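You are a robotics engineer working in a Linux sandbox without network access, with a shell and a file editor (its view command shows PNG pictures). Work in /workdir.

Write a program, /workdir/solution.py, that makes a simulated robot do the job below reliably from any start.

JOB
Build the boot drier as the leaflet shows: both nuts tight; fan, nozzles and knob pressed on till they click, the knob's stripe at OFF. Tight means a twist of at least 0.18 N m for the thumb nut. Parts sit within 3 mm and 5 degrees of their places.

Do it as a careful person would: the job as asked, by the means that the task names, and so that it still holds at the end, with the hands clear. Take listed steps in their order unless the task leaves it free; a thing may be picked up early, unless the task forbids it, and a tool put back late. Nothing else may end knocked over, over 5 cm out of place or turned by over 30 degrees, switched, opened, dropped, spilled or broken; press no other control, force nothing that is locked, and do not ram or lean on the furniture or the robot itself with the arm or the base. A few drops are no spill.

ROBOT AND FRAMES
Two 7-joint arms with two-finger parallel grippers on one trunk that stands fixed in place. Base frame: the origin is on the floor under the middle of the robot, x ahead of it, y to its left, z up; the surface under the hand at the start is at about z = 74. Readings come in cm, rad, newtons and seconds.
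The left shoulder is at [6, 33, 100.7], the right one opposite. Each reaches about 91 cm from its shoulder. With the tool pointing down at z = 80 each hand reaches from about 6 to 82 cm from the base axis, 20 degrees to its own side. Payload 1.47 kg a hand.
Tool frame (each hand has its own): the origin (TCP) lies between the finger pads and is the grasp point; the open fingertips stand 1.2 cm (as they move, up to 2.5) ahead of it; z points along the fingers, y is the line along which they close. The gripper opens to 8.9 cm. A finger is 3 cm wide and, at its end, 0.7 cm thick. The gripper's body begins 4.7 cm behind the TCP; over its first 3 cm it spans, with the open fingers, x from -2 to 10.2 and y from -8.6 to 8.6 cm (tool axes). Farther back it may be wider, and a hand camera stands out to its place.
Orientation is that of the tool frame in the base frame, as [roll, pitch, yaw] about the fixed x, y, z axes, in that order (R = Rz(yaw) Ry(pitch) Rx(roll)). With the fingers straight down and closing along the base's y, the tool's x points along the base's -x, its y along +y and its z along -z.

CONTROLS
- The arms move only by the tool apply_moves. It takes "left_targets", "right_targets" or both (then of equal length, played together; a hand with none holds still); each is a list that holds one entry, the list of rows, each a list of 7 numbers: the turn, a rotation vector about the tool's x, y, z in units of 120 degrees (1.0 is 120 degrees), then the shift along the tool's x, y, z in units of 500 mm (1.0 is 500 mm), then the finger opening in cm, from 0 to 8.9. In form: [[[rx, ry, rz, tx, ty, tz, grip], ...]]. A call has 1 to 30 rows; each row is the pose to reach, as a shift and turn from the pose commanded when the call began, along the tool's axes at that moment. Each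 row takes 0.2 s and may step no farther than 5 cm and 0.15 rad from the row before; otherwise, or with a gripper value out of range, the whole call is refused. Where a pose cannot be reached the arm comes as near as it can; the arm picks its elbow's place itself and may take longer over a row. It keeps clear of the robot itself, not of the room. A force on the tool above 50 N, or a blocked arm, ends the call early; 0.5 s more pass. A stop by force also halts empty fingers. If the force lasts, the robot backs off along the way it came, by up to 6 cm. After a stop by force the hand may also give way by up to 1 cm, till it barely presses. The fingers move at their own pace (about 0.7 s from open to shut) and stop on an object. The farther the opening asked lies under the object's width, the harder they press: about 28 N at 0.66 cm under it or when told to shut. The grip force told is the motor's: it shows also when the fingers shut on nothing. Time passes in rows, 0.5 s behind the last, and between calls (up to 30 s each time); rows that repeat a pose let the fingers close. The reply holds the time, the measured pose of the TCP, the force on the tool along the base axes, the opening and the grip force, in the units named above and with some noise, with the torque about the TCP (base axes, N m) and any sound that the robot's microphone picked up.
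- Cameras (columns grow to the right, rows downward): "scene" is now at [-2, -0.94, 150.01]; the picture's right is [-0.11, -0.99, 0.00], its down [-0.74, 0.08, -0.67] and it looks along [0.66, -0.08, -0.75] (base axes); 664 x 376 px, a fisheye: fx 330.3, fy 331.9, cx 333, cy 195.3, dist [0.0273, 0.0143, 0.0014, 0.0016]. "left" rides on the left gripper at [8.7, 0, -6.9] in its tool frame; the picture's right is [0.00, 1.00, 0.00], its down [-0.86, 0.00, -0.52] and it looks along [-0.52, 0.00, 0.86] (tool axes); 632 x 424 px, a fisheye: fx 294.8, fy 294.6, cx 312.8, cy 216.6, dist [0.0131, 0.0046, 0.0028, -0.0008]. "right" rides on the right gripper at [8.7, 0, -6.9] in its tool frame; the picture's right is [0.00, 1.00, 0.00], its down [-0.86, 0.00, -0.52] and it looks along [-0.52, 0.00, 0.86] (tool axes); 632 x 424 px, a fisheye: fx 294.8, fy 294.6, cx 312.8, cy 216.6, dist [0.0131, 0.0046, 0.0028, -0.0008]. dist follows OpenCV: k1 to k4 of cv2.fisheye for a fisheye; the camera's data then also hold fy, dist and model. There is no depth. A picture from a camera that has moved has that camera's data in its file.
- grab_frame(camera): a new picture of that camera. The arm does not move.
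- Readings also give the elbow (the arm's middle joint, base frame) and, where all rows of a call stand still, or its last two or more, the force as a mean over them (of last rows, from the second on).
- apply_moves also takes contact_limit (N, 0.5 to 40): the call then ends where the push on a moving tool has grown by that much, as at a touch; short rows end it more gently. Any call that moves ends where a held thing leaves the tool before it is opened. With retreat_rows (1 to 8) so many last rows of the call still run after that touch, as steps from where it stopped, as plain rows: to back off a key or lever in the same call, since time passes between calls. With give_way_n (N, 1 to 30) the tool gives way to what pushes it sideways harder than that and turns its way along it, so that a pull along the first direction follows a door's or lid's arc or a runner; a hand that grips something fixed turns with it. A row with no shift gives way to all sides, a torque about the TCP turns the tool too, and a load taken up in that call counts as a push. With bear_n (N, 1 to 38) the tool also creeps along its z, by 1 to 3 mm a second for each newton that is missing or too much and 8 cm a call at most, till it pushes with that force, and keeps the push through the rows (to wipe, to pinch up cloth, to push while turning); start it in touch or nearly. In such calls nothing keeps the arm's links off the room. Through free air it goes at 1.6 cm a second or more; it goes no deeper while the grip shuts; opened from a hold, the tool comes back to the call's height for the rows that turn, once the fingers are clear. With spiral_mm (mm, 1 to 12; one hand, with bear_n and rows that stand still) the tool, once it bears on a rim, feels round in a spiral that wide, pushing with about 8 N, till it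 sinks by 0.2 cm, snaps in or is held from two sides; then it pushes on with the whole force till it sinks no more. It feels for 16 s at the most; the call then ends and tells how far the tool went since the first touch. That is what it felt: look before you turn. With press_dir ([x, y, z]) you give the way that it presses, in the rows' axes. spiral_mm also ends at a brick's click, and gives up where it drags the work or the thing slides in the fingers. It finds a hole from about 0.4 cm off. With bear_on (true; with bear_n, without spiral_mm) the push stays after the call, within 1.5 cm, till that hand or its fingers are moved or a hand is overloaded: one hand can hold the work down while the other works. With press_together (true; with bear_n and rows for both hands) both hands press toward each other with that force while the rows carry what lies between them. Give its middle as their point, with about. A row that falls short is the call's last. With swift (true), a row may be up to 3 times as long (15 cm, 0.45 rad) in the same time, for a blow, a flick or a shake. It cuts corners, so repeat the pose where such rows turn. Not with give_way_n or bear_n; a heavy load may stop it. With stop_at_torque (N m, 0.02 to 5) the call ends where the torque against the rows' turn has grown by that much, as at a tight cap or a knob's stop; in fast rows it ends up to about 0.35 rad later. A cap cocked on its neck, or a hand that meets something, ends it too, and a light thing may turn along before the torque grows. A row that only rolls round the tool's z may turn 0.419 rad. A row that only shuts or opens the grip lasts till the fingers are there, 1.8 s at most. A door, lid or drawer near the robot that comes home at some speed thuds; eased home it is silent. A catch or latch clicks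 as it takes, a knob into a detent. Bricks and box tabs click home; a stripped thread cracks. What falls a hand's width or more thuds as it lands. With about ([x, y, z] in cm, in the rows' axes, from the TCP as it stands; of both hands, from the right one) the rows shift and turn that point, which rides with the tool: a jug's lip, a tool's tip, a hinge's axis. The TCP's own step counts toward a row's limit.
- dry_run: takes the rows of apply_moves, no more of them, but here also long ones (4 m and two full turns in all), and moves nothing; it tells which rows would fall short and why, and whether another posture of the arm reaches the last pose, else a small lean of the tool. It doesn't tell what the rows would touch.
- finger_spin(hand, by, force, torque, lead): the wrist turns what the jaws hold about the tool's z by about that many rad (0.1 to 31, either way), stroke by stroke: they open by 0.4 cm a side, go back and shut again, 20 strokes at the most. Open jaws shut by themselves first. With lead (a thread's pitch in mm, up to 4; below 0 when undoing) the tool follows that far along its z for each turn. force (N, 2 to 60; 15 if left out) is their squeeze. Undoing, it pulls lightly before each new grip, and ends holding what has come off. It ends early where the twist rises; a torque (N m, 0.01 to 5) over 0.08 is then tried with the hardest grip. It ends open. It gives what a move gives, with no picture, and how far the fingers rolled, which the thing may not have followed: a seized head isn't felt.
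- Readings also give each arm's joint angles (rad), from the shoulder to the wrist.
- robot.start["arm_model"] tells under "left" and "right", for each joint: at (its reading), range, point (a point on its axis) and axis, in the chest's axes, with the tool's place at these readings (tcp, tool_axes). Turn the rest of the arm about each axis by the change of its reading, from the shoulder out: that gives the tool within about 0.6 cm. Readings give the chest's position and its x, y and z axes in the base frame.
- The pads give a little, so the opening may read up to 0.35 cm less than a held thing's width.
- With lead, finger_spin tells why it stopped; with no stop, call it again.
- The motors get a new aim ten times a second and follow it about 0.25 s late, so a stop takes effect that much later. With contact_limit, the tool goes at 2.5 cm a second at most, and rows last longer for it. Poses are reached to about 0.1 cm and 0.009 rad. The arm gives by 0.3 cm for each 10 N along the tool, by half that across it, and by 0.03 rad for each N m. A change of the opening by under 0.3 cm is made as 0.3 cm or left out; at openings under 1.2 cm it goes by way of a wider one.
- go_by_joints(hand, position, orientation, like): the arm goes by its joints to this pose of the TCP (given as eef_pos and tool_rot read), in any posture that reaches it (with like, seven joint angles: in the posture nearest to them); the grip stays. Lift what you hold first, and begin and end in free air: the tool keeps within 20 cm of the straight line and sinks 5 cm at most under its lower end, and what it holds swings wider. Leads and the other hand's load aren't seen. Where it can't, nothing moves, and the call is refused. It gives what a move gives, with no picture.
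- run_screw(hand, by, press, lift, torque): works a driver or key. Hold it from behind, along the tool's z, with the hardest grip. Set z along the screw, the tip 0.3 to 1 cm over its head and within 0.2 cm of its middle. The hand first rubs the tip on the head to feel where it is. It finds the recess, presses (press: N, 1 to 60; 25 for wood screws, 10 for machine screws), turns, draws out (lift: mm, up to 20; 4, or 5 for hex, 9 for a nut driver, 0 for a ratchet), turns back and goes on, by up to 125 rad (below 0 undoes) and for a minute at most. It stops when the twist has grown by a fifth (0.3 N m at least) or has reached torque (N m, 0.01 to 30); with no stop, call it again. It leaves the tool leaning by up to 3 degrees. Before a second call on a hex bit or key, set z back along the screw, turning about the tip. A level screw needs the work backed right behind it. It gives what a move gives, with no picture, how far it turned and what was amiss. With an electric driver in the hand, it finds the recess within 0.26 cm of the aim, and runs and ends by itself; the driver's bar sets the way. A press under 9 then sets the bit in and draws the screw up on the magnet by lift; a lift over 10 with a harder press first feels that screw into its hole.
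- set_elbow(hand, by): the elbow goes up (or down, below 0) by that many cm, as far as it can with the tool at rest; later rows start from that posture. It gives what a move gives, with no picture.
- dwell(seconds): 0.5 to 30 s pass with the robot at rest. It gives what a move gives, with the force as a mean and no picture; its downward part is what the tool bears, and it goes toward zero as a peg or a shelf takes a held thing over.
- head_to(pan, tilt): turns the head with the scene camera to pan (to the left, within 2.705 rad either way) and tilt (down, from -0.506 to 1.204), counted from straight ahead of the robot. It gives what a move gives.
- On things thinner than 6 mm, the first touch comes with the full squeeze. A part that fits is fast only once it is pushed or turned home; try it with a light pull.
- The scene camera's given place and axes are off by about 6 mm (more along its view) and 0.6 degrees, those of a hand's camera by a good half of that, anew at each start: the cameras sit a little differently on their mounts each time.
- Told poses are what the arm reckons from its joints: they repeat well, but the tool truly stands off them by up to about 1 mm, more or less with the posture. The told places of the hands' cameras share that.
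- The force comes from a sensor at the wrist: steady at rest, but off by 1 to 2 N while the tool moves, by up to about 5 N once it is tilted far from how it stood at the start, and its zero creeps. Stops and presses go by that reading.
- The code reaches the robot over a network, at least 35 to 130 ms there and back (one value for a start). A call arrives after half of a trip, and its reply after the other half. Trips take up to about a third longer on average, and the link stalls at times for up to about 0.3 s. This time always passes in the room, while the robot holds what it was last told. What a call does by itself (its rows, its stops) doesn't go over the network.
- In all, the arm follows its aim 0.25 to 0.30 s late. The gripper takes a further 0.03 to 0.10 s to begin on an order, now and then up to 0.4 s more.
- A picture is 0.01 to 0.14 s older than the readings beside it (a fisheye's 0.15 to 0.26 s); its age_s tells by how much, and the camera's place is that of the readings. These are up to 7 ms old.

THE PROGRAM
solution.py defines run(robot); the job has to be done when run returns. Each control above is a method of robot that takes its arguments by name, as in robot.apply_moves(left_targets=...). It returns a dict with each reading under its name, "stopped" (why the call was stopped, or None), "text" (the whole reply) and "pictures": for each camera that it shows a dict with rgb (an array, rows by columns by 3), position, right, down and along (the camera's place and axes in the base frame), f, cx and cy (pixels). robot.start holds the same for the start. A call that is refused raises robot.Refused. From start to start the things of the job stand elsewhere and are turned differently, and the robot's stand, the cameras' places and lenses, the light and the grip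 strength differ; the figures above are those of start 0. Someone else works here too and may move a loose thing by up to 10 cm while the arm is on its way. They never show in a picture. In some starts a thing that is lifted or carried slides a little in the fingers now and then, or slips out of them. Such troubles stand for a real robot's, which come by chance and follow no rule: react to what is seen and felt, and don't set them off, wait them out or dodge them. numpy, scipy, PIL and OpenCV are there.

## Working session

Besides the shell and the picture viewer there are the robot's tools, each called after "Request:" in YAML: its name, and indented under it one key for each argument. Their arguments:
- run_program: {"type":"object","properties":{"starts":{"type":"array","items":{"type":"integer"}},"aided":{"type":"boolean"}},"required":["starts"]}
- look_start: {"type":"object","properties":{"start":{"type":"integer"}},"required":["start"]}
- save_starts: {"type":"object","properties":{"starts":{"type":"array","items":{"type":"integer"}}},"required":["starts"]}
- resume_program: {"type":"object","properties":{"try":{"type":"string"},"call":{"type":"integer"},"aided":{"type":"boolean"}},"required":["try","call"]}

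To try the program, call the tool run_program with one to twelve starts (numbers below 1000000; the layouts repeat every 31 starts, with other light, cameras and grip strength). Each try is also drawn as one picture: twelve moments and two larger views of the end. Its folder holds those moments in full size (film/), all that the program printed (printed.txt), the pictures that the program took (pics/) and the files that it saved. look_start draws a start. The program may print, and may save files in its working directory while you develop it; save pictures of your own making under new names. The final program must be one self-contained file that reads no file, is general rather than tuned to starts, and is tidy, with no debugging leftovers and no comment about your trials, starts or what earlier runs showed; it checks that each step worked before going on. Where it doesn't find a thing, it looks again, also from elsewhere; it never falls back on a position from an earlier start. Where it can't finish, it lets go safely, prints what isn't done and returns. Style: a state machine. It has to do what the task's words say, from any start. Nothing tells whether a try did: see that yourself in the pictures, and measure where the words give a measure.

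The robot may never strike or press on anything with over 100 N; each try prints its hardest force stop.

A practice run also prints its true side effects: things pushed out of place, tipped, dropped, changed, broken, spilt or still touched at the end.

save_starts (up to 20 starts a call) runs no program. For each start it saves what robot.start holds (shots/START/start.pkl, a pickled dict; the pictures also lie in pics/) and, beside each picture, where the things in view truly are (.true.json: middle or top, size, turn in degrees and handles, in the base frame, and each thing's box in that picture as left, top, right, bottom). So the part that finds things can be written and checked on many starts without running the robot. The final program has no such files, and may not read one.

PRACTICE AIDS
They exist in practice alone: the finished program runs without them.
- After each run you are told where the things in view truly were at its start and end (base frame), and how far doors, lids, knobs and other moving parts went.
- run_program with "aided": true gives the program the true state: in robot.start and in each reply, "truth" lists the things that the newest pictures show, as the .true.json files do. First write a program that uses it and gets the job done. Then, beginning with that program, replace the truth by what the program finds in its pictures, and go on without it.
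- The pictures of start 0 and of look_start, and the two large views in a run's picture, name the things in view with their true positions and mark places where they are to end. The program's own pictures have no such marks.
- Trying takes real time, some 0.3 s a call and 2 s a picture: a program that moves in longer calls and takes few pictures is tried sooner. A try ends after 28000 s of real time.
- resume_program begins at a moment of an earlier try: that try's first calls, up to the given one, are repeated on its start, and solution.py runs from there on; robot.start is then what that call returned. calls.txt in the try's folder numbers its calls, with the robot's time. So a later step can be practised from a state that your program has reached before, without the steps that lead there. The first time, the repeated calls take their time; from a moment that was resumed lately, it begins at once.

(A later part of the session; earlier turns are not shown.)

```bash
cd /workdir && cat src/00_head.py src/10_shape.py src/15_parts.py
```

```text
"""Builds the boot drier: fan, filters, cover, nuts, knob, long tubes, short tubes, nozzles.

Lengths are in cm, angles in rad, forces in N. Every part is found in the hand cameras' pictures by
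fitting its shape, and every step is a state that checks its own result before the next one begins.
"""
import collections
import functools
import itertools

import cv2
import numpy as np
from scipy import ndimage
from scipy.spatial.transform import Rotation

UP = np.array([0.0, 0.0, 1.0])
HANDS = ("left", "right")
CHANCE = np.random.default_rng(1)


# ---------------------------------------------------------------- geometry

def unit(v):
    v = np.asarray(v, float)
    return v / (np.linalg.norm(v, axis=-1, keepdims=True) + 1e-12)


def turn(vector):
    vector = np.array(vector, float)
    return Rotation.from_rotvec(vector.reshape(-1, 3)).as_matrix().reshape(vector.shape + (3,))


def turn_vector(R):
    return Rotation.from_matrix(np.array(R).reshape(-1, 3, 3)).as_rotvec().reshape(R.shape[:-1])


def turn_onto(a, b):
    """The smallest turn that takes direction a to direction b."""
    axis = np.cross(a, b) + 1e-7 * np.cross(a, [0.6, 0.7, 0.39])
    return turn(unit(axis * 1e6) * angle_between(a, b)[..., None])


def angle_between(a, b):
    return np.arctan2(np.linalg.norm(np.cross(a, b), axis=-1), np.sum(np.multiply(a, b), axis=-1))


class Pose:
    """A place and three axes, or an array of them; poses chain with @."""

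    def __init__(self, p=(0, 0, 0), R=np.eye(3)):
        p, R = np.array(p, float), np.array(R, float)
        many = np.broadcast_shapes(p.shape[:-1], R.shape[:-2])
        self.p, self.R = np.broadcast_to(p, many + (3,)), np.broadcast_to(R, many + (3, 3))

    def __matmul__(self, other):
        return Pose((self.R @ other.p[..., None])[..., 0] + self.p, self.R @ other.R)

    def __getitem__(self, index):
        return Pose(self.p[index], self.R[index])

    def __len__(self):
        return len(self.p)

    def flat(self):
        return Pose(self.p.reshape(-1, 3), self.R.reshape(-1, 3, 3))

    def inverse(self):
        return Pose(-(self.p[..., None, :] @ self.R)[..., 0, :], np.swapaxes(self.R, -1, -2))

    def out(self, points):
        points = np.asarray(points, float)
        return points @ np.swapaxes(self.R, -1, -2) + (self.p if points.ndim == 1 else self.p[..., None, :])

    def into(self, points):
        return (np.asarray(points, float) - self.p) @ self.R

    def shifted(self, shift):
        return Pose(self.p + shift, self.R)

    def backed(self, distance):
        return self.shifted(-np.asarray(distance)[..., None] * self.z)

    @property
    def z(self):
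        return self.R[..., 2]

    @property
    def yaw(self):
        return np.arctan2(self.R[..., 1, 0], self.R[..., 0, 0])


def level(p, yaw=0.0):
    return Pose(p, turn(np.multiply.outer(yaw, UP)))


def joined(poses):
    poses = [pose.flat() for pose in poses]
    return Pose(np.concatenate([pose.p for pose in poses]), np.concatenate([pose.R for pose in poses]))


def circle(n):
    return np.arange(n) * 2 * np.pi / n


PAINTS = ("wood", "pale", "orange", "brass", "teal", "green", "white", "grey", "dark", "none")
WOOD, PALE, ORANGE, BRASS, TEAL, GREEN, WHITE, GREY, DARK, NONE = range(len(PAINTS))


def spread(length, pitch):
    """Evenly spaced shares of a length, about a pitch apart, as a column."""
    n = max(1, round(length / pitch))
    return (np.arange(n)[:, None] + 0.5) / n


class Shape:
    """A solid of boxes and turned bodies, with points on its skin and the edges that a camera can see on it.

    A box is (paint, x, y, half x, half y, bottom, top), a turned body (paint, x, y, [(radius, z), ...]),
    and a ring (x, y, radius, z, facing) is the rim of a hole in a face that looks up (1) or down (-1).
    """

    def __init__(self, boxes=(), turned=(), rings=(), pitch=0.3):
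        self.boxes = np.array([(x, y, (a + b) / 2, hx, hy, (b - a) / 2)
                               for _, x, y, hx, hy, a, b in boxes]).reshape(-1, 6)
        self.cones = np.array([(x, y, r, a, s, b, paint) for paint, x, y, line in turned
                               for (r, a), (s, b) in zip(line, line[1:]) if b > a]).reshape(-1, 7)
        x, y, r, a, s, b = self.cones.T[:6]
        self.rods = np.stack([x, y, (a + b) / 2, np.minimum(r, s), np.maximum(r, s), (b - a) / 2], 1)
        self.pitch, self.runs, self.patches, self.pieces = pitch, [], [], []
        for (paint, *_), box in zip(boxes, self.boxes):
            self.add_box(paint, box[:3], box[3:])
            self.pieces.append((paint, np.concatenate([run[0] for run in self.runs[-12:]])))
        for paint, x, y, line in turned:
            self.add_turned(paint, x, y, np.array([(0, line[0][1]), *line, (0, line[-1][1])], float))
            self.pieces.append((paint, np.concatenate([run[0] for run in self.runs[-len(line):]])))
        for x, y, r, z, facing in rings:
            self.add_circle(NONE, x, y, r, z, (0, facing), (0, facing))
        self.points, self.along, self.face_a, self.face_b, self.paint = map(np.concatenate, zip(*self.runs))
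        self.sharp = ((self.face_a * self.face_b).sum(1) < 0.6) | (self.paint == NONE)
        self.middle = (self.points.min(0) + self.points.max(0)) / 2
        self.radius = np.linalg.norm(self.points - self.middle, axis=1).max()
        self.skin = np.concatenate(self.patches + [self.points[::2]])

    def probes(self):
        """Points about the middle: on the skin, with weights above 0, and just clear of it, with weights below 0."""
        inner = CHANCE.choice(self.skin, 100)
        outer = CHANCE.choice(self.skin, 2000) + 1.2 * unit(CHANCE.normal(size=(2000, 3)))
        outer = outer[self.distance(outer) > 0.9][:100]
        return np.vstack([inner, outer]) - self.middle, np.r_[np.full(100, 0.01), np.full(len(outer), -0.5 / len(outer))]

    def add_run(self, paint, *columns):
        n = len(columns[0])
        self.runs.append([np.broadcast_to(c, (n, 3)) for c in columns] + [np.full(n, paint)])

    def add_box(self, paint, middle, half):
        for k, side in itertools.product(range(3), (-1, 1)):
            along, a, b = np.roll(np.eye(3), -k, axis=0) * [[1], [side], [1]]
            for c in (b, -b):
                shares = 2 * spread(2 * half[k], self.pitch) - 1
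                self.add_run(paint, middle + (a + c + shares * along) * half, along, a, c)
            s, t = (2 * spread(2 * half @ e, 4 * self.pitch) - 1 for e in (along, b))
            self.patches.append((middle + (a + s[:, None] * along + t * b) * half).reshape(-1, 3))

    def add_turned(self, paint, x, y, line):
        normals = unit(np.diff(line, axis=0))[:, ::-1] * [1, -1]
        for (r, z), below, above in zip(line[1:-1], normals, normals[1:]):
            self.add_circle(paint, x, y, r, z, below, above)
        for a, b in zip(line, line[1:]):
            for r, z in a + (b - a) * spread(np.linalg.norm(b - a), 4 * self.pitch):
                t = circle(max(3, round(1.6 * r / self.pitch)))
                self.patches.append((x, y, z) + r * np.stack([np.cos(t), np.sin(t), 0 * t], 1))

    def add_circle(self, paint, x, y, r, z, below, above):
        t = circle(max(16, round(2 * np.pi * r / self.pitch)))
        out = np.stack([np.cos(t), np.sin(t), 0 * t], 1)
        self.add_run(paint, (x, y, z) + r * out, np.cross(UP, out),
                     below[0] * out + below[1] * UP, above[0] * out + above[1] * UP)

    def distance(self, points):
        """Signed distance of points from the surface."""
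        x, y, z = np.moveaxis(points, -1, 0)
        best = np.full(x.shape, np.inf)
        for cx, cy, cz, hx, hy, hz in self.boxes:
            a, b, c = np.abs(x - cx) - hx, np.abs(y - cy) - hy, np.abs(z - cz) - hz
            beyond = np.sqrt(np.maximum(a, 0) ** 2 + np.maximum(b, 0) ** 2 + np.maximum(c, 0) ** 2)
            best = np.minimum(best, beyond + np.minimum(np.maximum(np.maximum(a, b), c), 0))
        for cx, cy, cz, _, r, hz in self.rods:
            a, c = np.sqrt((x - cx) ** 2 + (y - cy) ** 2) - r, np.abs(z - cz) - hz
            beyond = np.sqrt(np.maximum(a, 0) ** 2 + np.maximum(c, 0) ** 2)
            best = np.minimum(best, beyond + np.minimum(np.maximum(a, c), 0))
        return best

    def hides(self, points, eye, grow=0.0):
        """Which points this solid, grown by so much, hides from the eye."""
        d = (eye - points + 1e-9)[:, None]
        o = points[:, None] - self.boxes[:, :3]
        mid, half = -o / d, np.maximum(self.boxes[:, 3:] + grow, 0) / np.abs(d)
        hidden = (np.maximum((mid - half).max(-1), 0) < np.minimum((mid + half).min(-1), 1)).any(1)
        o = points[:, None] - self.rods[:, :3]
        dd = (d[..., :2] ** 2).sum(-1)
        mid = -(o[..., :2] * d[..., :2]).sum(-1) / dd
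        half = mid ** 2 - ((o[..., :2] ** 2).sum(-1) - np.maximum(self.rods[:, 3] + grow, 0) ** 2) / dd
        half = np.sqrt(np.maximum(half, 0))
        z_mid, z_half = -o[..., 2] / d[..., 2], (self.rods[:, 5] + grow / 3) / np.abs(d[..., 2])
        enter, leave = np.maximum(mid - half, z_mid - z_half), np.minimum(mid + half, z_mid + z_half)
        return hidden | (np.maximum(enter, 0) < np.minimum(leave, 1)).any(1)

    def edges(self, eye):
        """Points on the visible edges, their directions, the way out of the outline (none on creases), their paints."""
        sight = unit(eye - self.points)
        a, b = (self.face_a * sight).sum(1), (self.face_b * sight).sum(1)
        outline = (a > 0) != (b > 0)
        keep = outline | ((a > 0.08) & (b > 0.08) & self.sharp)
        outward = (self.face_a + self.face_b) * outline[:, None]
        found = [(self.points[keep], self.along[keep], outward[keep], self.paint[keep])]
        for x, y, r, low, s, high, paint in self.cones:
            e = eye - (x, y, low)
            cosine = (r + (s - r) / (high - low) * e[2]) / (np.hypot(e[0], e[1]) + 1e-9)
            shares = spread(np.hypot(high - low, s - r), self.pitch)
            for side in (-1, 1) if abs(cosine) < 0.97 else ():
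                t = np.arctan2(e[1], e[0]) + side * np.arccos(cosine)
                out, each = np.array([np.cos(t), np.sin(t), 0]), np.ones_like(shares)
                run, normal = (s - r) * out + (high - low) * UP, (high - low) * out - (s - r) * UP
                found.append(((x, y, low) + r * out + shares * run, each * unit(run), each * unit(normal),
                              np.full(len(shares), int(paint))))
        points, along, outward, paint = map(np.concatenate, zip(*found))
        seen = ~self.hides(points, eye, -0.06)
        return points[seen], along[seen], outward[seen], paint[seen]


class Thing:
    """A shape at a pose."""

    def __init__(self, kind, pose, shape=None):
        self.kind, self.pose, self.shape = kind, pose, shape or SHAPES[kind]

    @property
    def middle(self):
        return self.pose.out(self.shape.middle)

    @property
    def skin(self):
        return self.pose.out(self.shape.skin)

    def at(self, pose):
        return Thing(self.kind, pose, self.shape)

    def distance(self, points):
        return self.shape.distance(self.pose.into(points))

    def hides(self, points, eye, grow=0.0):
        sight = eye - points
        share = np.clip(((self.middle - points) * sight).sum(1) / (sight ** 2).sum(1), 0, 1)
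        near = np.linalg.norm(points + share[:, None] * sight - self.middle, axis=1) < self.shape.radius + 1
        if near.any():
            near[near] = self.shape.hides(self.pose.into(points[near]), self.pose.into(eye), grow)
        return near


# ---------------------------------------------------------------- the gripper

WIDE = 8.9


def tip_ahead(opening):
    """How far the fingertips stand ahead of the TCP; they swing forward as they close."""
    return np.sqrt(5.5 ** 2 - (opening / 2 - 0.89) ** 2) - 3.0


@functools.lru_cache(maxsize=None)
def gripper_shape(opening):
    """Fingers, links and body, without the camera and the wrist."""
    tip, side = tip_ahead(opening), opening / 2
    boxes = [(NONE, 0, 0, 2.5, 5.1, -9, -4.7), (NONE, 0, 0, 3.7, 5.0, -15.5, -9), (NONE, -4.6, 0, 1.3, 1.8, -11.9, -8)]
    for s in (-1, 1):
        boxes += [(NONE, 0, s * (side + 0.38), 1.5, 0.38, tip - 1.3, tip),
                  (NONE, 0, s * (side + 0.55), 1.5, 0.55, tip - 4.2, tip - 1.3),
                  (NONE, 0, s * (side + 0.8), 1.45, 0.8, tip - 7.5, tip - 4.2),
                  (NONE, 0, s * (side + 1.9), 0.75, 0.8, tip - 7.5, tip - 4.3),
                  (NONE, 0, s * (side + 3.4), 0.75, 0.9, tip - 8.6, tip - 5.7)]
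    return Shape(boxes, pitch=0.4)


class FingerOutline:
    """The outline that the wide open fingers show to their own camera."""

    LINES = [((-1.4, 0, -0.155), (1.3, 0, -0.132)), ((-1.5, 0.054, -0.2), (-1.5, 0.047, -3.3)),
             ((1.3, 0.27, 0.106), (1.3, 0.62, 0.106)), ((1.3, 0.913, -0.15), (1.3, 0.915, -1.4)),
             ((1.3, 1.012, -1.9), (1.3, 1.021, -3.6))]

    def __init__(self, opening, eye):
        self.middle, points, along = eye, [], []
        for (a, b), side in itertools.product(np.array(self.LINES), ([1, 1, 1], [1, -1, 1])):
            shares = spread(np.linalg.norm(b - a), 0.1)
            points.append((a + (b - a) * shares + (0, opening / 2, tip_ahead(opening))) * side)
            along.append(np.ones_like(shares) * unit(b - a) * side)
        self.points, self.along = np.concatenate(points), np.concatenate(along)

    def edges(self, eye):
        return self.points, self.along, 0 * self.along, np.full(len(self.points), NONE)


# ---------------------------------------------------------------- the parts
# The base's x runs along its length and its y away from the timer panel; a part's z points up as it is built in.

TABLE = 74.0
LEVELS = TABLE + np.array([0.0, 0.9, 1.7])
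RIM, DECK = 5.6, 6.05
STUDS = [(-9.8, 0.0), (9.8, 0.0)]
SLOTS = [-6.2, 6.2]
TIMER = (7.0, -10.2)
BACK_SOCKETS = [(-5.0, 4.2), (5.0, 4.2)]
FRONT_SOCKETS = [(-5.0, -4.2), (5.0, -4.2)]
LENGTH = {"long tube": 15.2, "short tube": 10.2}
SPIGOT = 1.2


def tube_shape(paint, length):
    return Shape(turned=[(paint, 0, 0, [(1.27, 0), (1.39, 0.3), (1.39, length - SPIGOT)]),
                         (DARK, 0, 0, [(1.0, length - SPIGOT), (1.0, length)])], pitch=0.25)


def cover_solids(z):
    sockets = BACK_SOCKETS + FRONT_SOCKETS
    return ([(DARK, 0, 0, 11.5, 7.5, z, z + 0.45), (DARK, 0, 0, 2.1, 0.65, z + 0.45, z + 2.55)],
            [(DARK, *at, [(1.78, z + 0.45), (1.78, z + 2.9)]) for at in sockets],
            [(*at, 1.41, z + 2.9, 1) for at in sockets] + [(*at, 0.33, z + 0.45, 1) for at in STUDS])


def base_shape(covered):
    boxes = [(TEAL, 0, -10, 11.5, 2.5, 0, 3.85)]
    turned = [(GREY, *TIMER, [(0.26, 3.85), (0.26, 4.9)])] + [(GREY, *at, [(0.28, RIM), (0.28, 7.6)]) for at in STUDS]
    if covered:
        lid = cover_solids(RIM)
        return Shape(boxes + [(WHITE, 0, 0, 11.5, 7.5, 0, RIM)] + lid[0], turned + lid[1], lid[2], pitch=0.35)
    boxes += [(WHITE, 0, 0, 11.5, 7.5, 0, 0.9)]
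    boxes += [box for s in (-1, 1) for box in ((WHITE, 0, s * 7.3, 11.5, 0.2, 0, RIM), (WHITE, s * 11.3, 0, 0.2, 7.5, 0, RIM))]
    boxes += [(WHITE, x + d, y, 0.17, 0.5, 0.9, 4.5) for x in SLOTS for d in (-0.92, 0.92) for y in (-6.7, 6.7)]
    turned += [(GREY, 0, 0, [(2.0, 0.9), (2.0, 1.78)]), (GREY, 0, 0, [(0.26, 1.78), (0.26, 2.55)])]
    return Shape(boxes, turned + [(WHITE, *at, [(0.8, 0.9), (0.8, RIM)]) for at in STUDS], pitch=0.4)


SHAPES = {
    "base": base_shape(False),
    "covered base": base_shape(True),
    "cover": Shape(*cover_solids(0), pitch=0.35),
    "fan": Shape(turned=[(ORANGE, 0, 0, [(3.8, 0), (3.8, 0.22), (3.6, 1.8)]), (ORANGE, 0, 0, [(0.89, 1.8), (0.89, 3.4)])],
                 rings=[(0, 0, 0.28, 3.4, 1)], pitch=0.2),
    "filter": Shape([(GREEN, 0, 0, 0.7, 7.05, 0, 4.45)] + [(DARK, x, 0, 0.01, 5.85, 0.73, 3.73) for x in (-0.7, 0.7)],
                    pitch=0.25),
    "nut": Shape(turned=[(BRASS, 0, 0, [(0.7, 0), (0.7, 0.5)]), (BRASS, 0, 0, [(1.27, 0.5), (1.27, 1.5)])],
                 rings=[(0, 0, 0.29, 1.5, 1), (0, 0, 0.29, 0, -1)], pitch=0.15),
    "knob": Shape([(WHITE, -0.61, 0, 0.67, 0.17, 1.9, 2.01)], [(DARK, 0, 0, [(1.38, 0), (1.28, 2.0)])], pitch=0.15),
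    "long tube": tube_shape(TEAL, LENGTH["long tube"]),
    "short tube": tube_shape(WHITE, LENGTH["short tube"]),
    "nozzle": Shape(turned=[(ORANGE, 0, 0, [(1.6, 0), (1.6, 1.2), (1.8, 1.8), (1.8, 3.83), (1.4, 4.52), (0.7, 4.8)])],
                    rings=[(0, 0, 1.07, 0, -1)], pitch=0.2),
    "tube board": Shape([(WOOD, 0, 0, 16, 12, 0, 0.9), (WOOD, 8.3, 4, 6.8, 7, 0.9, 2.7)],
                        rings=[(x, y, 1.45, 2.7, 1) for x in (4.5, 11.5) for y in (0.5, 7.5)], pitch=0.5),
    "cover board": Shape([(WOOD, 0, 0, 16, 13, 0, 0.9)] + [(WOOD, 7.5, y, 6.5, 0.45, 0.9, 1.7) for y in (-7.3, 7.3)]
                         + [(WOOD, x + d, 4, 0.15, 3, 0.9, 1.9) for x in (-5, -11.5) for d in (-0.9, 0.9)], pitch=0.5),
}
BASES = ("base", "covered base")
BOARDS = {"tube board": 0, "cover board": 57}  # about how far to the left of the tube board each one lies
```

```bash
cd /workdir && cat src/20_view.py src/30_fit.py
```

```text
# ---------------------------------------------------------------- pictures

# log(R/G) and log(B/G) of each paint, from glare to shade, in a light that gives the table's wood WOOD_TINT.
WOOD_TINT = np.array([0.306, -0.422])
TINTS = {WOOD: [(0.31, -0.44), (0.33, -0.52)], PALE: [(0.2, -0.25), (0.24, -0.31)],
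         ORANGE: [(0.54, -0.45), (0.58, -0.8), (0.66, -1.2), (0.78, -1.7), (0.9, -2.4)],
         BRASS: [(0.08, -0.6), (0.22, -0.88), (0.28, -1.25), (0.3, -1.8)], TEAL: [(-0.33, -0.05), (-0.7, -0.02)],
         GREEN: [(-0.3, -0.32), (-0.6, -0.55)], GREY: [(0.0, 0.0), (0.06, -0.13)]}


def paint_tables():
    """The paint of each tint, how well a pixel's paint speaks for a surface's, and which pixels a surface may give."""
    grid = np.stack(np.meshgrid(*[np.arange(-128, 128) / 50] * 2, indexing="ij"), -1)
    gaps = [np.min([np.linalg.norm((grid - tint) * [2, 1], axis=-1) for tint in tints], 0) for tints in TINTS.values()]
    like = np.eye(len(PAINTS), dtype=np.float32)
    like[:, [WOOD, PALE]] = -1
    like[WHITE, [WOOD, PALE]] = -0.6, 0.25
    like[DARK, PALE] = 0
    like[TEAL, [GREEN, GREY, DARK]] = 0.7, 0.2, 0.4
    like[WHITE:NONE, WHITE:NONE] = [[1, 0.7, 0], [0.7, 1, 0.7], [-0.3, 0.7, 1]]
    like[[WOOD, NONE]] = 0
    accounts = like > 0.3
    accounts[NONE] = accounts[:, [GREY, DARK]] = accounts[[GREEN, ORANGE], BRASS] = accounts[DARK, WHITE] = True
    return np.array(list(TINTS), np.uint8)[np.argmin(gaps, 0)], like, accounts


PAINT_OF_TINT, LIKE, ACCOUNTS_FOR = paint_tables()


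class View:
    """One picture of a hand camera. mount is the camera's pose on the tool, wood the table's colour in it."""

    def __init__(self, picture, tool, opening, mount, wood):
        self.tool, self.camera = tool, tool @ mount
        self.focal = np.array([picture["f"], picture["fy"]])
        self.centre = np.array([picture["cx"], picture["cy"]])
        self.lens = np.r_[picture["dist"][::-1], 1.0]
        self.rgb = picture["rgb"]
        self.size = np.array(self.rgb.shape[1::-1])
        self.blinds = [Thing("gripper", tool, gripper_shape(round(opening * 5) / 5))]
        shade = np.log((cv2.GaussianBlur(self.rgb.astype(np.float32), (0, 0), 0.8) + 2) / np.float32(wood))
        tint = np.clip((shade[..., ::2] - shade[..., 1:2] + WOOD_TINT) * 50 + 128.5, 0, 255).astype(np.uint8)
        self.paints = PAINT_OF_TINT[tint[..., 0], tint[..., 1]]
        grey, light = self.paints == GREY, shade[..., 1]
        self.paints[grey & (light > 0.15)] = WHITE
        self.paints[(grey & (light < -0.3)) | (shade.max(2) < -1.7)] = DARK

    def smooth(self):
        return cv2.GaussianBlur(self.rgb.astype(np.float32), (0, 0), 0.6)

    def pixels(self, points):
        q = self.camera.into(points)
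        r = np.sqrt(q[..., 0] ** 2 + q[..., 1] ** 2) + 1e-9
        t = np.minimum(np.arctan2(r, q[..., 2]), 1.6)
        return self.centre + q[..., :2] * self.focal * (t * np.polyval(self.lens, t * t) / r)[..., None]

    def cells(self, points):
        """The flat index of the pixel of each point; points outside of the picture get a border pixel."""
        uv = np.clip(self.pixels(points) + 0.5, 0, self.size - 1).astype(np.int32)
        return uv[..., 1] * self.size[0] + uv[..., 0]

    def rays(self, pixels):
        q = (np.asarray(pixels, float) - self.centre) / self.focal
        t = bent = np.linalg.norm(q, axis=-1, keepdims=True) + 1e-9
        for _ in range(5):
            t = bent / np.polyval(self.lens, t * t)
        return np.concatenate([np.sin(t) * q / bent, np.cos(t)], -1) @ self.camera.R.T

    def drawn(self, thing, border):
        """A window of the picture around the thing, and in it the thing's paints on a ground of WOOD."""
        eye, outlines = thing.pose.into(self.camera.p), []
        for paint, points in sorted(thing.shape.pieces, key=lambda piece: -np.linalg.norm(piece[1].mean(0) - eye)):
            uv = self.pixels(thing.pose.out(points))
            uv = uv[(np.abs(uv - self.size / 2) < self.size / 2 + 40).all(1)]
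            if len(uv):
                outlines.append((paint, cv2.convexHull(np.int32(16 * uv))))
        corners = np.concatenate([outline[:, 0] // 16 for _, outline in outlines] or [[(0, 0)]])
        low = np.clip(corners.min(0) - border, 0, self.size - 1)
        high = np.clip(corners.max(0) + border, low + 1, self.size)
        canvas = np.full((high - low)[::-1], WOOD, np.uint8)
        for paint, outline in outlines:
            cv2.fillConvexPoly(canvas, np.int32(outline - 16 * low), paint, shift=4)
        return np.s_[low[1]:high[1], low[0]:high[0]], canvas

    def shows(self, points, others=(), grow=0.15):
        """Which points lie in the picture, hidden neither by the gripper nor by the other things."""
        uv = self.pixels(points)
        seen = ((uv > 6) & (uv < self.size - 7)).all(1)
        seen &= np.linalg.norm((uv - self.centre) / self.focal, axis=1) < 1.03
        for thing in [*self.blinds, *others]:
            seen[seen] = ~thing.hides(points[seen], self.camera.p, grow)
        return seen


def sample(image, uv, how=cv2.INTER_LINEAR):
    """The image at an (n, m) table of pixel places."""
    uv = uv.astype(np.float32)
    return cv2.remap(image, uv[..., 0], uv[..., 1], how, borderMode=cv2.BORDER_REPLICATE)


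def edge_evidence(view, thing, others, reach):
    """For each visible edge point of the thing: how its picture moves with it, and the edges seen across it."""
    points, along, outward, paint = thing.shape.edges(thing.pose.into(view.camera.p))
    points = thing.pose.out(points)
    seen = view.shows(points, others)
    if seen.sum() < 6:
        return None
    points, paint = points[seen], paint[seen]
    uv = view.pixels(points)
    slope = np.moveaxis(view.pixels(points + 0.01 * np.eye(3)[:, None]) - uv, 0, 2) / 0.01
    tangent, out = ((slope @ (way[seen] @ thing.pose.R.T)[..., None])[..., 0] for way in (along, outward))
    tangent = unit(tangent)
    normal = tangent[:, ::-1] * [1, -1]
    outline = (normal * out).sum(1, keepdims=True)
    normal = np.where(outline < 0, -normal, normal)
    offsets = np.arange(-reach - 2, reach + 2.1, 0.5)
    line = uv[:, None] + offsets[:, None] * normal[:, None]
    colours = sum(sample(view.smooth, line + k * tangent[:, None]) for k in (-1.2, 0, 1.2)) / 3
    step = np.linalg.norm(colours[:, 2:] - colours[:, :-2], axis=2) / np.sqrt(colours[:, 1:-1].mean(2) / 100 + 0.1)
    step = ndimage.gaussian_filter1d(step, 0.8, axis=1)
    a, b, c = step[:, :-2], step[:, 1:-1], step[:, 2:]
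    peak = (b > a) & (b >= c)
    place = np.where(peak, offsets[2:-2] + 0.25 * (a - c) / np.minimum(a - 2 * b + c, -1e-6), 0)
    own = np.clip(1.5 * LIKE[paint[:, None], sample(view.paints, line, cv2.INTER_NEAREST)], 0, 1)
    own = np.pad(ndimage.uniform_filter1d(own, 3, axis=1), ((0, 0), (2, 2)), "edge")
    hint = np.where((outline != 0) & (paint[:, None] != WOOD), (0.15 + 0.85 * own[:, :-8]) * (1 - 0.6 * own[:, 8:]), 1)
    return points, (normal[..., None] * slope).sum(1), place, peak * hint * (b ** 2 / (b ** 2 + 64)) ** 2


def fit(views, thing, slack, others=(), widths=(3, 1.5, 1, 0.7), axes=np.eye(3)):
    """Moves the thing till its edges lie on those in the views; returns the share of its edges that was found.

    slack is how far it may shift along and turn about the axes, widths how many pixels off an edge is
    still taken, round by round. Each of several views may be a little off as well.
    """
    first, pivot = thing.pose, thing.middle
    wobble = [0.05] * 3 + [0.0015] * 3 if len(views) > 1 else [1e-5] * 6
    prior = np.diag(1 / np.r_[slack, wobble * len(views)] ** 2)
    total, support = np.zeros(len(prior)), 0.0
    for width in widths:
        table = []
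        for k, view in enumerate(views):
            evidence = edge_evidence(view, thing, others, int(3 * width + 2))
            if evidence is not None:
                points, push, place, strength = evidence
                J = np.zeros((len(points), len(prior)))
                J[:, :6] = np.hstack([push @ axes, np.cross(points - thing.middle, push) @ axes])
                J[:, 6 + 6 * k:12 + 6 * k] = np.hstack([push, np.cross(points - view.camera.p, push)])
                table.append((J, place + (J[:, :6] @ total[:6])[:, None], strength))
        if not table:
            return 0.0
        J, place, strength = map(np.concatenate, zip(*table))
        for _ in range(6):
            match = strength * np.exp(-0.5 * ((place - (J @ total)[:, None]) / width) ** 2)
            found = match.sum(1)
            weight = 0.3 * found / (found + 0.15) / max(1.0, width)
            wanted = (match * place).sum(1) / (found + 1e-9)
            total = np.linalg.solve(J.T @ (J * weight[:, None]) + prior, J.T @ (weight * wanted))
        support = float(np.mean(found / (found + 0.15)))
        R = turn(axes @ total[3:6]) @ first.R
        thing.pose = Pose(pivot + axes @ total[:3] - R @ thing.shape.middle, R)
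    return support


def calibrate(shots):
    """A hand camera's true pose on the tool, from its open fingers' outline, and the table's colour in its pictures."""
    told = joined([tool.inverse() @ Pose(p["position"], turn(turn_vector(np.transpose([p["right"], p["down"], p["along"]]))))
                   for p, tool, _ in shots])
    mount = Pose(told.p.mean(0), Rotation.from_matrix(told.R.copy()).mean().as_matrix())
    pixels = np.array([picture["rgb"] for picture, _, _ in shots])
    spots = pixels[:, ::4, ::4].reshape(-1, 3) + 2.0
    tint = np.log(spots[:, ::2] / spots[:, 1:2])
    centre = WOOD_TINT
    for reach in (0.2, 0.12, 0.08, 0.08):
        wooden = (np.abs(tint - centre).max(1) < reach) & (spots[:, 1] > 40)
        centre = np.median(tint[wooden], 0)
    wood = np.median(spots[wooden, 1]) * np.exp([centre[0], 0, centre[1]])
    view = View({**shots[0][0], "rgb": np.median(pixels, 0)}, Pose(), WIDE, mount, wood)
    view.blinds = []
    fingers = Thing("fingers", Pose(), FingerOutline(np.mean([opening for _, _, opening in shots]), mount.p))
    view.smooth /= 6
    support = fit([view], fingers, [0.22, 0.22, 0.42, 0.004, 0.004, 0.004], (), (14, 10, 7, 5, 3, 2, 1, 0.7), mount.R)
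    return (fingers.pose.inverse() @ mount if support > 0.4 else mount), wood
```

```bash
cd /workdir && cat src/40_find.py src/50_kin.py
```

```text
# ---------------------------------------------------------------- finding things

UPRIGHT, ON_SIDE, ON_END, UPSIDE_DOWN = turn([[0, 0, 0], [0, np.pi / 2, 0], [np.pi / 2, 0, 0], [np.pi, 0, 0]])
ROUND_RESTS = [UPRIGHT, ON_SIDE, UPSIDE_DOWN]

# The paints that each kind shows, large and plain kinds first, and the ways it can rest on a level top.
COLOURS = {"base": [TEAL, WHITE], "covered base": [TEAL, WHITE, DARK], "cover": [DARK], "long tube": [TEAL, DARK],
           "fan": [ORANGE], "filter": [GREEN, DARK], "nozzle": [ORANGE], "short tube": [WHITE, DARK], "nut": [BRASS],
           "knob": [DARK]}
RESTS = {**dict.fromkeys(COLOURS, ROUND_RESTS), **dict.fromkeys([*BASES, "cover"], [UPRIGHT]),
         "filter": [UPRIGHT, ON_SIDE, ON_END]}


def swollen(mask, by):
    return cv2.dilate(np.uint8(mask), cv2.getStructuringElement(cv2.MORPH_ELLIPSE, (2 * by + 1,) * 2)) > 0


def lattice(low, high, pitch):
    return np.stack(np.meshgrid(*[np.arange(a, b + 1e-6, pitch) for a, b in zip(low, high)], indexing="ij"), -1)


def flipped(thing, R=UPSIDE_DOWN):
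    return thing.at(thing.pose @ Pose(thing.shape.middle, R) @ Pose(-thing.shape.middle))


def alike(a, b, within=0.6):
    """Whether two things of a kind lie the same way in the same place."""
    same_end = a.kind == "filter" or a.pose.z @ b.pose.z > 0.9
    return same_end and max(a.distance(b.skin).max(), b.distance(a.skin).max()) < within


def best_views(views, thing, others=(), n=6):
    """The views that show most of the thing, near and unhidden."""
    points = thing.pose.out(thing.shape.probes[0][:40] + thing.shape.middle)
    worth = [view.shows(points, others).mean() / np.linalg.norm(view.camera.p - thing.middle) for view in views]
    return [views[k] for k in np.argsort(worth)[::-1][:n] if worth[k] > 0.3 * max(worth)]


def settle(thing):
    """Lays a thing that seems to rest on a level top exactly onto it; tells whether it did."""
    up = thing.pose.R[2]
    for rest in RESTS[thing.kind]:
        if thing.kind == "filter":
            wanted = rest[2] * (1 if rest[2] @ up > 0 else -1)
        else:
            wanted = unit(up * [1, 1, 0] + 1e-9) if rest is ON_SIDE else rest[2]
        if angle_between(up, wanted) < 0.015 + 0.16 / thing.shape.radius:
            R = thing.pose.R @ turn_onto(wanted, up)
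            pose = Pose(thing.middle - R @ thing.shape.middle, R)
            gaps = LEVELS[:1 if thing.kind in BASES else 3] - pose.out(thing.shape.points)[:, 2].min()
            gap = gaps[np.abs(gaps).argmin()]
            if abs(gap) < 0.35 or thing.kind in BASES:
                thing.pose = pose.shifted(gap * UP)
                return True
    return False


def turn_to_stripe(views, knob):
    """Turns the knob about its axis till its stripe lies where the views show the lightest streak on its top."""
    angles = circle(180)
    streaks = knob.pose.out(level(2 * UP, angles).out(np.outer(np.linspace(-0.4, -1.1, 6), (1, 0, 0))))
    facing = [view for view in views if unit(view.camera.p - knob.middle) @ knob.pose.z > 0.25]
    if facing:
        light = sum(sample(view.smooth[..., 1], view.pixels(streaks)).mean(1) for view in facing)
        light = np.maximum(light - (light.max() + np.median(light)) / 2, 0)
        knob.pose = knob.pose @ level(0 * UP, np.angle(light @ np.exp(1j * angles)))


class Ground:
    """The table's top as a map of 1 cm cells: where it is, and how high the unknown things on it may stand."""

    LOW = np.array([10.0, -90.0, TABLE])
    CELLS = lattice(LOW, (120, 90, TABLE), 1.0)[:, :, 0]

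    def __init__(self, wood):
        parts, _ = ndimage.label(ndimage.binary_opening(wood, iterations=2))
        large = (parts > 0) & (np.bincount(parts.flat)[parts] > 200)
        outline = cv2.convexHull(np.argwhere(large).astype(np.int32)[:, ::-1])
        self.bare, self.top = wood, cv2.fillConvexPoly(np.zeros(wood.shape, np.uint8), outline, 1) > 0
        self.inland = ndimage.distance_transform_edt(np.pad(self.top, 1))[1:-1, 1:-1]
        self.height = np.full(wood.shape, TABLE)

    def note_clutter(self, strange):
        """Takes the wide patches of what isn't table or part for things that rise steeply from their rims."""
        strange = strange & np.maximum.accumulate(self.inland > 1, axis=0)
        wide = ndimage.binary_dilation(ndimage.distance_transform_edt(strange) > 3.5, iterations=12, mask=strange)
        depth = ndimage.distance_transform_edt(ndimage.binary_dilation(wide))
        self.height = TABLE + np.where(depth > 0, np.minimum(2 + 1.8 * depth, 30), 0)

    def read(self, layer, points):
        cells = np.clip(points[..., :2] - self.LOW[:2] + 0.5, 0, np.subtract(layer.shape, 1)).astype(int)
        return layer[cells[..., 0], cells[..., 1]]


class Search:
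    """Finds things by their paints in several views. What is accounted for is painted out, so it isn't found again."""

    def __init__(self, views, ground=None):
        self.views, self.maps, self.known = views, [view.paints.copy() for view in views], []
        for view, paints in zip(views, self.maps):
            rows, columns = np.ogrid[:paints.shape[0], :paints.shape[1]]
            paints[np.hypot(columns - view.centre[0], rows - view.centre[1]) > 1.05 * view.focal[0]] = NONE
            paints[[0, -1]] = paints[:, [0, -1]] = NONE
            for thing in view.blinds:
                self.paint_out(view, paints, thing, 7)
        self.wood = self.counts(Ground.CELLS)[..., [WOOD, PALE]].sum(-1)
        self.ground = ground or Ground(self.wood > 0.55)

    def ignore_clutter(self):
        """Once base and cover are accounted for, what else is wide is no part: the floor, the leaflet, a cloth."""
        clear = np.min([thing.distance(Ground.CELLS) for thing in self.known if thing.kind not in BOARDS], 0) > 3
        self.ground.note_clutter((self.wood < 0.2) & clear & (self.counts(Ground.CELLS)[..., ORANGE] < 0.5))
        for view, paints in zip(self.views, self.maps):
            for group, widest in (([WHITE, GREY], 150), ([DARK], 100), ([BRASS], 30)):
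                _, blobs, sizes, _ = cv2.connectedComponentsWithStats(np.uint8(np.isin(paints, group)))
                wide = sizes[:, cv2.CC_STAT_AREA] * ((view.camera.p[2] - TABLE) / view.focal[0]) ** 2 > widest
                paints[wide[blobs] & (blobs > 0)] = NONE

    @staticmethod
    def paint_out(view, paints, thing, margin=3):
        window, canvas = view.drawn(thing, margin)
        for paint in {paint for paint, _ in thing.shape.pieces}:
            paints[window][swollen(canvas == paint, margin) & ACCOUNTS_FOR[paint, paints[window]]] = NONE

    def likeness(self, thing):
        """How well the thing's paints fill its outlines in the views and end there; less if it is sunk in or afloat."""
        gain, area = 0.0, 1.0
        for view, paints in zip(self.views, self.maps):
            window, canvas = view.drawn(thing, 8)
            inside, seen = canvas != WOOD, paints[window]
            beyond = seen[swollen(inside, 7) & ~swollen(inside, 1)]
            gain += np.maximum(LIKE[canvas[inside], seen[inside]], -0.3).sum()
            area += np.where(seen[inside] == NONE, 0.4, 1).sum() + np.isin(beyond, COLOURS[thing.kind]).sum()
        skin = thing.skin
        raised = skin + np.maximum(TABLE + 0.45 - skin[:, 2:], 0) * UP
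        gaps = np.min([skin[:, 2] - TABLE] + [other.distance(raised) for other in self.known], 0)
        return max(gain, 0) / area * np.mean(gaps > -0.3) * (1 if gaps.min() < 1 or skin[:, 2].min() < LEVELS[-1] + 0.3 else 0.5)

    def accept(self, thing):
        self.known.append(thing)
        for view, paints in zip(self.views, self.maps) if thing.kind not in BOARDS else ():
            self.paint_out(view, paints, thing)

    def counts(self, points):
        """For each point, the share of the views that show each paint there."""
        points = points.astype(np.float32)
        seen = np.stack([paints.take(view.cells(points)) for view, paints in zip(self.views, self.maps)])
        counts = np.stack([(seen == paint).sum(0, np.uint8) for paint in range(NONE)], -1)
        return counts / (counts.sum(-1, keepdims=True, dtype=np.float32) + 1)

    def seeds(self, kind, n, near):
        """Places where the views agree on a spot of one of the kind's paints, n at most for each."""
        size = {"cover": 4, "base": 2, "covered base": 2, "fan": 1.3}.get(kind, 0.6)
        corners = self.ground.CELLS[self.ground.top]
        if near:
            corners = np.r_[near.middle[:2], TABLE] + np.outer((-1, 1), 1 - UP) * (11 + near.shape.radius)
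        grid = lattice(corners.min(0) + (-2, 0, 0.8), corners.max(0) + (0, 0, 4 if size > 1.5 else 16), 1.0)
        counts, found = self.counts(grid), []
        taken = self.ground.read(swollen(np.maximum.accumulate(self.ground.height) > TABLE, 1) | ~swollen(self.ground.top, 1), grid)
        for thing in self.known:
            near = np.abs(grid - thing.middle).max(-1) < thing.shape.radius
            taken[near] |= thing.distance(grid[near]) < 0.3 * (thing.kind not in BOARDS)
        for paint in COLOURS[kind][:1 + (kind == "short tube")]:
            votes = np.maximum(counts @ LIKE[paint, :NONE], 0) ** 2
            votes = ndimage.gaussian_filter(votes, (size, size, 0.5)) - 0.8 * ndimage.gaussian_filter(votes, (4 * size, 4 * size, 0.5))
            votes[taken] = 0
            least = max(0.02, 0.15 * votes.max())
            for _ in range(n):
                if votes.max() > least:
                    found.append(grid[np.unravel_index(votes.argmax(), votes.shape)])
                    votes[np.linalg.norm((grid - found[-1])[..., :2], axis=-1) < max(2.5, 0.5 * SHAPES[kind].radius)] = 0
        return found

    def guesses(self, kind, seed):
        """Poses near the seed that suit the paints: the best for each way of resting, and the best of any tilt."""
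        shape, flat = SHAPES[kind], len(RESTS[kind]) == 1
        points, weights = shape.probes
        pitch, reach = np.clip(shape.radius / 11, 0.3, 0.8), 1.7 * shape.radius + 2
        low = np.array([seed[0] - reach, seed[1] - reach, TABLE - 1.5])
        high = np.array([seed[0] + reach, seed[1] + reach, seed[2] + (8 if flat else reach)])
        grid = lattice(low, high, pitch)
        votes = self.counts(grid) @ np.max([LIKE[COLOURS[kind][0]], *np.minimum(LIKE[COLOURS[kind]], 0.7)], 0)[:NONE]
        votes[grid[..., 2] < TABLE - 0.8] = -0.5

        def worth(poses):
            cells = np.clip((poses.out(points) - low) / pitch + 0.5, 0, np.subtract(votes.shape[:3], 1)).astype(int)
            found = votes[cells[..., 0], cells[..., 1], cells[..., 2]]
            return np.maximum(found, np.where(weights > 0, -1, 0)) @ weights

        found = []
        for rest in RESTS[kind] + [None] * (not flat):
            R = turn(CHANCE.normal(size=(1200, 3)) * 3) if rest is None else level(0 * UP, CHANCE.uniform(0, 7, 1200)).R @ rest
            places = seed - np.einsum("nij,nj->ni", R, CHANCE.choice(shape.skin, 1200) - shape.middle) + CHANCE.normal(size=(1200, 3)) / 2
            if rest is not None:
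                lowest = ((shape.points - shape.middle) @ rest[2]).min()
                places[:, 2] = CHANCE.choice(LEVELS[:1 if kind in BASES else 3], 1200) - lowest
            poses = Pose(places, R)
            for step in (0.3, 0.2, 0.12, 0.08, 0.05, 0.03):
                poses = poses[np.argsort(-worth(poses))[:15].repeat(20)]
                shift, spin = CHANCE.normal(size=(2, 300, 3)) * step * (np.arange(300) % 20 > 0)[:, None]
                if rest is not None:
                    shift, spin = shift * (1 - UP), spin * UP
                poses = Pose(poses.p + shift * shape.radius * 0.6, turn(spin) @ poses.R)
            thing = Thing(kind, poses[worth(poses).argmax()] @ Pose(-shape.middle))
            if kind in BASES:
                return [flipped(thing, turn(yaw * UP)) for yaw in circle(4)]
            ways = [thing, flipped(thing)] if RESTS[kind] is ROUND_RESTS else [thing]
            lifts = [0] if rest is None else LEVELS - thing.skin[:, 2].min()
            found += [way.at(way.pose.shifted(lift * UP)) for way in ways for lift in lifts]
        return found

    def refined(self, thing, tilt):
        """The thing fitted to its edges with so much freedom to tilt, behind how well the views bear it out."""
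        thing = thing.at(thing.pose)
        views = best_views(self.views, thing, self.known)
        wide = (6, 4) if thing.shape.radius > 10 else ()
        if thing.kind == "knob":
            fit(views, thing, [1, 1, 2 * tilt, tilt, tilt, 0.25], self.known, (3, 2))
            turn_to_stripe(views, thing)
        support = fit(views, thing, [1, 1, 2 * tilt, tilt, tilt, 0.25], self.known, wide + (3, 2, 1.5, 1, 0.7))
        likely = 1 + settle(thing) * (0.1 if thing.pose.z[2] > 0.9 else 0.05)
        return support ** 0.5 * self.likeness(thing) * likely, thing

    def find(self, kind, n, near=None):
        """Up to n more things of a kind, on the whole table or near to where one was."""
        guesses = [guess for seed in self.seeds(kind, 2 if near else n + 3, near) for guess in self.guesses(kind, seed)]
        guesses += [near, flipped(near), *self.guesses(kind, near.middle)] if near else []
        guesses = sorted([(self.likeness(guess), guess) for guess in guesses], key=lambda guess: guess[0])
        found, fitted, tried = [], [], []
        while len(found) < n and (guesses or fitted):
            while guesses and guesses[-1][0] > max([0.12] + [0.85 * value for value, _ in fitted]):
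                thing = guesses.pop()[1]
                if not any(alike(thing, other) for other in tried):
                    tried.append(thing)
                    fitted += [self.refined(thing, 1e-3)] + [self.refined(thing, 0.25)] * (kind not in BASES)
            value, best = max(fitted, key=lambda f: f[0], default=(0, None))
            if value < 0.15:
                break
            found.append(best)
            self.accept(best)
            guesses, fitted = ([f for f in listed if np.mean(best.distance(f[1].skin) < 0.3) < 0.25] for listed in (guesses, fitted))
        return found

    def find_boards(self):
        """The two boards that the parts come on: oblongs of darker wood, fixed square to the table."""
        plane, slopes = lattice(Ground.LOW + 0.9 * UP, (120, 90, TABLE + 0.9), 0.5)[:, :, 0], []
        for view, paints in zip(self.views, self.maps):
            cells = view.cells(plane)
            light = np.ma.array(np.log(view.smooth[..., 0].take(cells) + 2), mask=paints.take(cells) > PALE)
            slopes.append(np.ma.stack([np.ma.diff(light, axis=axis, append=0) for axis in (0, 1)]))
        slopes, votes = np.ma.stack(slopes).mean(0).filled(0).clip(-0.1, 0.1), 0
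        for (kind, y), side in itertools.product(BOARDS.items(), (-1, 1)):
            hx, hy = np.int32(2 * SHAPES[kind].boxes[0, 3:5])
            votes += side * np.roll(ndimage.uniform_filter(slopes[0], (3, 2 * hy)), (-side * hx, -2 * y), (0, 1))
            votes += side * np.roll(ndimage.uniform_filter(slopes[1], (2 * hx, 3)), -2 * y - side * hy, 1)
        place, found = plane[np.unravel_index(votes.argmax(), votes.shape)], []
        for kind, y in BOARDS.items():
            tried = [Thing(kind, level(place + (0, y + shift, -0.9), yaw)) for shift in (-1, 1) for yaw in (-0.06, 0, 0.06)]
            views = best_views(self.views, tried[0], self.known, 4)
            values = [fit(views, board, [1, 1, 1e-3, 1e-4, 1e-4, 0.05], self.known, (5, 3, 2, 1)) for board in tried]
            found.append(tried[np.argmax(values)])
        self.known += found
        return found


# ---------------------------------------------------------------- the arms

class Kinematics:
    """Forward and inverse kinematics of one arm, for many poses at once."""

    def __init__(self, model, chest, chest_axes):
        C = np.array(chest_axes, float).T
        points = np.array(model["point"], float) @ C.T + chest
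        axes = unit(np.array(model["axis"], float) @ C.T)
        tcp = C @ np.array(model["tcp"], float) + chest
        tool = Rotation.from_matrix(C @ np.array(model["tool_axes"], float).T).as_matrix()
        for j in range(6, -1, -1):
            R = turn(-model["at"][j] * axes[j])
            points[j + 1:] = (points[j + 1:] - points[j]) @ R.T + points[j]
            axes[j + 1:] = axes[j + 1:] @ R.T
            tcp, tool = R @ (tcp - points[j]) + points[j], R @ tool
        self.points, self.axes, self.tcp, self.tool = points, axes, tcp, tool
        self.cross = np.cross(np.eye(3)[None], axes[:, None])
        self.low, self.high = np.array(model["range"], float).T

    def forward(self, q):
        """Tool position and axes, and each joint's point and axis, for q of shape (n, 7)."""
        R = np.broadcast_to(np.eye(3), (len(q), 3, 3))
        at, points, axes = np.broadcast_to(self.points[0], (len(q), 3)), [], []
        for j in range(7):
            points.append(at)
            axes.append(R @ self.axes[j])
            K = self.cross[j]
            R = R @ (np.eye(3) + np.sin(q[:, j, None, None]) * K + (1 - np.cos(q[:, j, None, None])) * (K @ K))
            at = at + R @ ((self.points[j + 1] if j < 6 else self.tcp) - self.points[j])
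        return at, R @ self.tool, np.stack(points, 1), np.stack(axes, 1)

    def track(self, q, poses, steps, ease=0.0):
        """Joint angles near q for the poses, and whether each was reached; ease draws them away from their limits."""
        for k in range(steps + 1):
            at, axes_now, points, axes = self.forward(q)
            error = np.hstack([(poses.p - at) / 25, turn_vector(poses.R @ axes_now.transpose(0, 2, 1))])
            if k == steps:
                return q, np.abs(error).max(1) < 0.004
            J = np.concatenate([np.cross(axes, at[:, None] - points) / 25, axes], 2).transpose(0, 2, 1)
            inverse = J.transpose(0, 2, 1) @ np.linalg.inv(J @ J.transpose(0, 2, 1) + 0.002 * np.eye(6))
            step = (inverse @ error[..., None])[..., 0]
            if ease and k < steps - 6:
                pull = 2 * (np.maximum(self.low + 0.5 - q, 0) - np.maximum(q - self.high + 0.5, 0))
                pull[:, 2] -= 0.6 * q[:, 2]
                step += ease * (pull - (inverse @ (J @ pull[..., None]))[..., 0])
            step *= np.minimum(1, 0.5 / (np.abs(step).max(1, keepdims=True) + 1e-9))
            q = np.clip(q + step, self.low + 0.05, self.high - 0.05)

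    def solve(self, poses):
        """An elbow-up posture for each pose, and whether it reaches it."""
        out = poses.backed(20).p - self.points[0]
        q = np.tile([0, 0.35, 0, 1.5, 0, 1.3, 0.0], (len(poses), 1))
        ahead = self.forward(q[:1])[0][0] - self.points[0]
        q[:, 0] = self.axes[0][2] * (np.arctan2(out[:, 1], out[:, 0]) - np.arctan2(ahead[1], ahead[0]))
        _, now, _, axes = self.forward(q)
        x = (turn_onto(poses.z, now[:, :, 2]) @ poses.R)[:, :, 0]
        q[:, 6] = np.arctan2((np.cross(now[:, :, 0], x) * axes[:, 6]).sum(1), (now[:, :, 0] * x).sum(1))
        return self.track(np.clip(q, self.low + 0.1, self.high - 0.1), poses, 24, 0.6)

    def strain(self, q):
        """What speaks against postures: joints near their limits, an elbow or a wrist that is nearly straight."""
        spare = np.minimum(q - self.low, self.high - q) - np.where(q > 0, (0, 0, 0, 0.25, 0, 0.5, 0), (0, 0, 0, 0, 0, 0.25, 0))
        strain = 8 * np.exp(-spare / 0.15).sum(1) + 4 * np.exp((0.62 - q[:, 3]) / 0.15) + np.exp(-np.abs(q[:, 5]) / 0.15)
        return np.where((spare.min(1) > 0.1) & (q[:, 3] > 0.62), strain + q ** 2 @ (0, 0, 1, 0, 0.05, 0, 0.03), np.inf)
```

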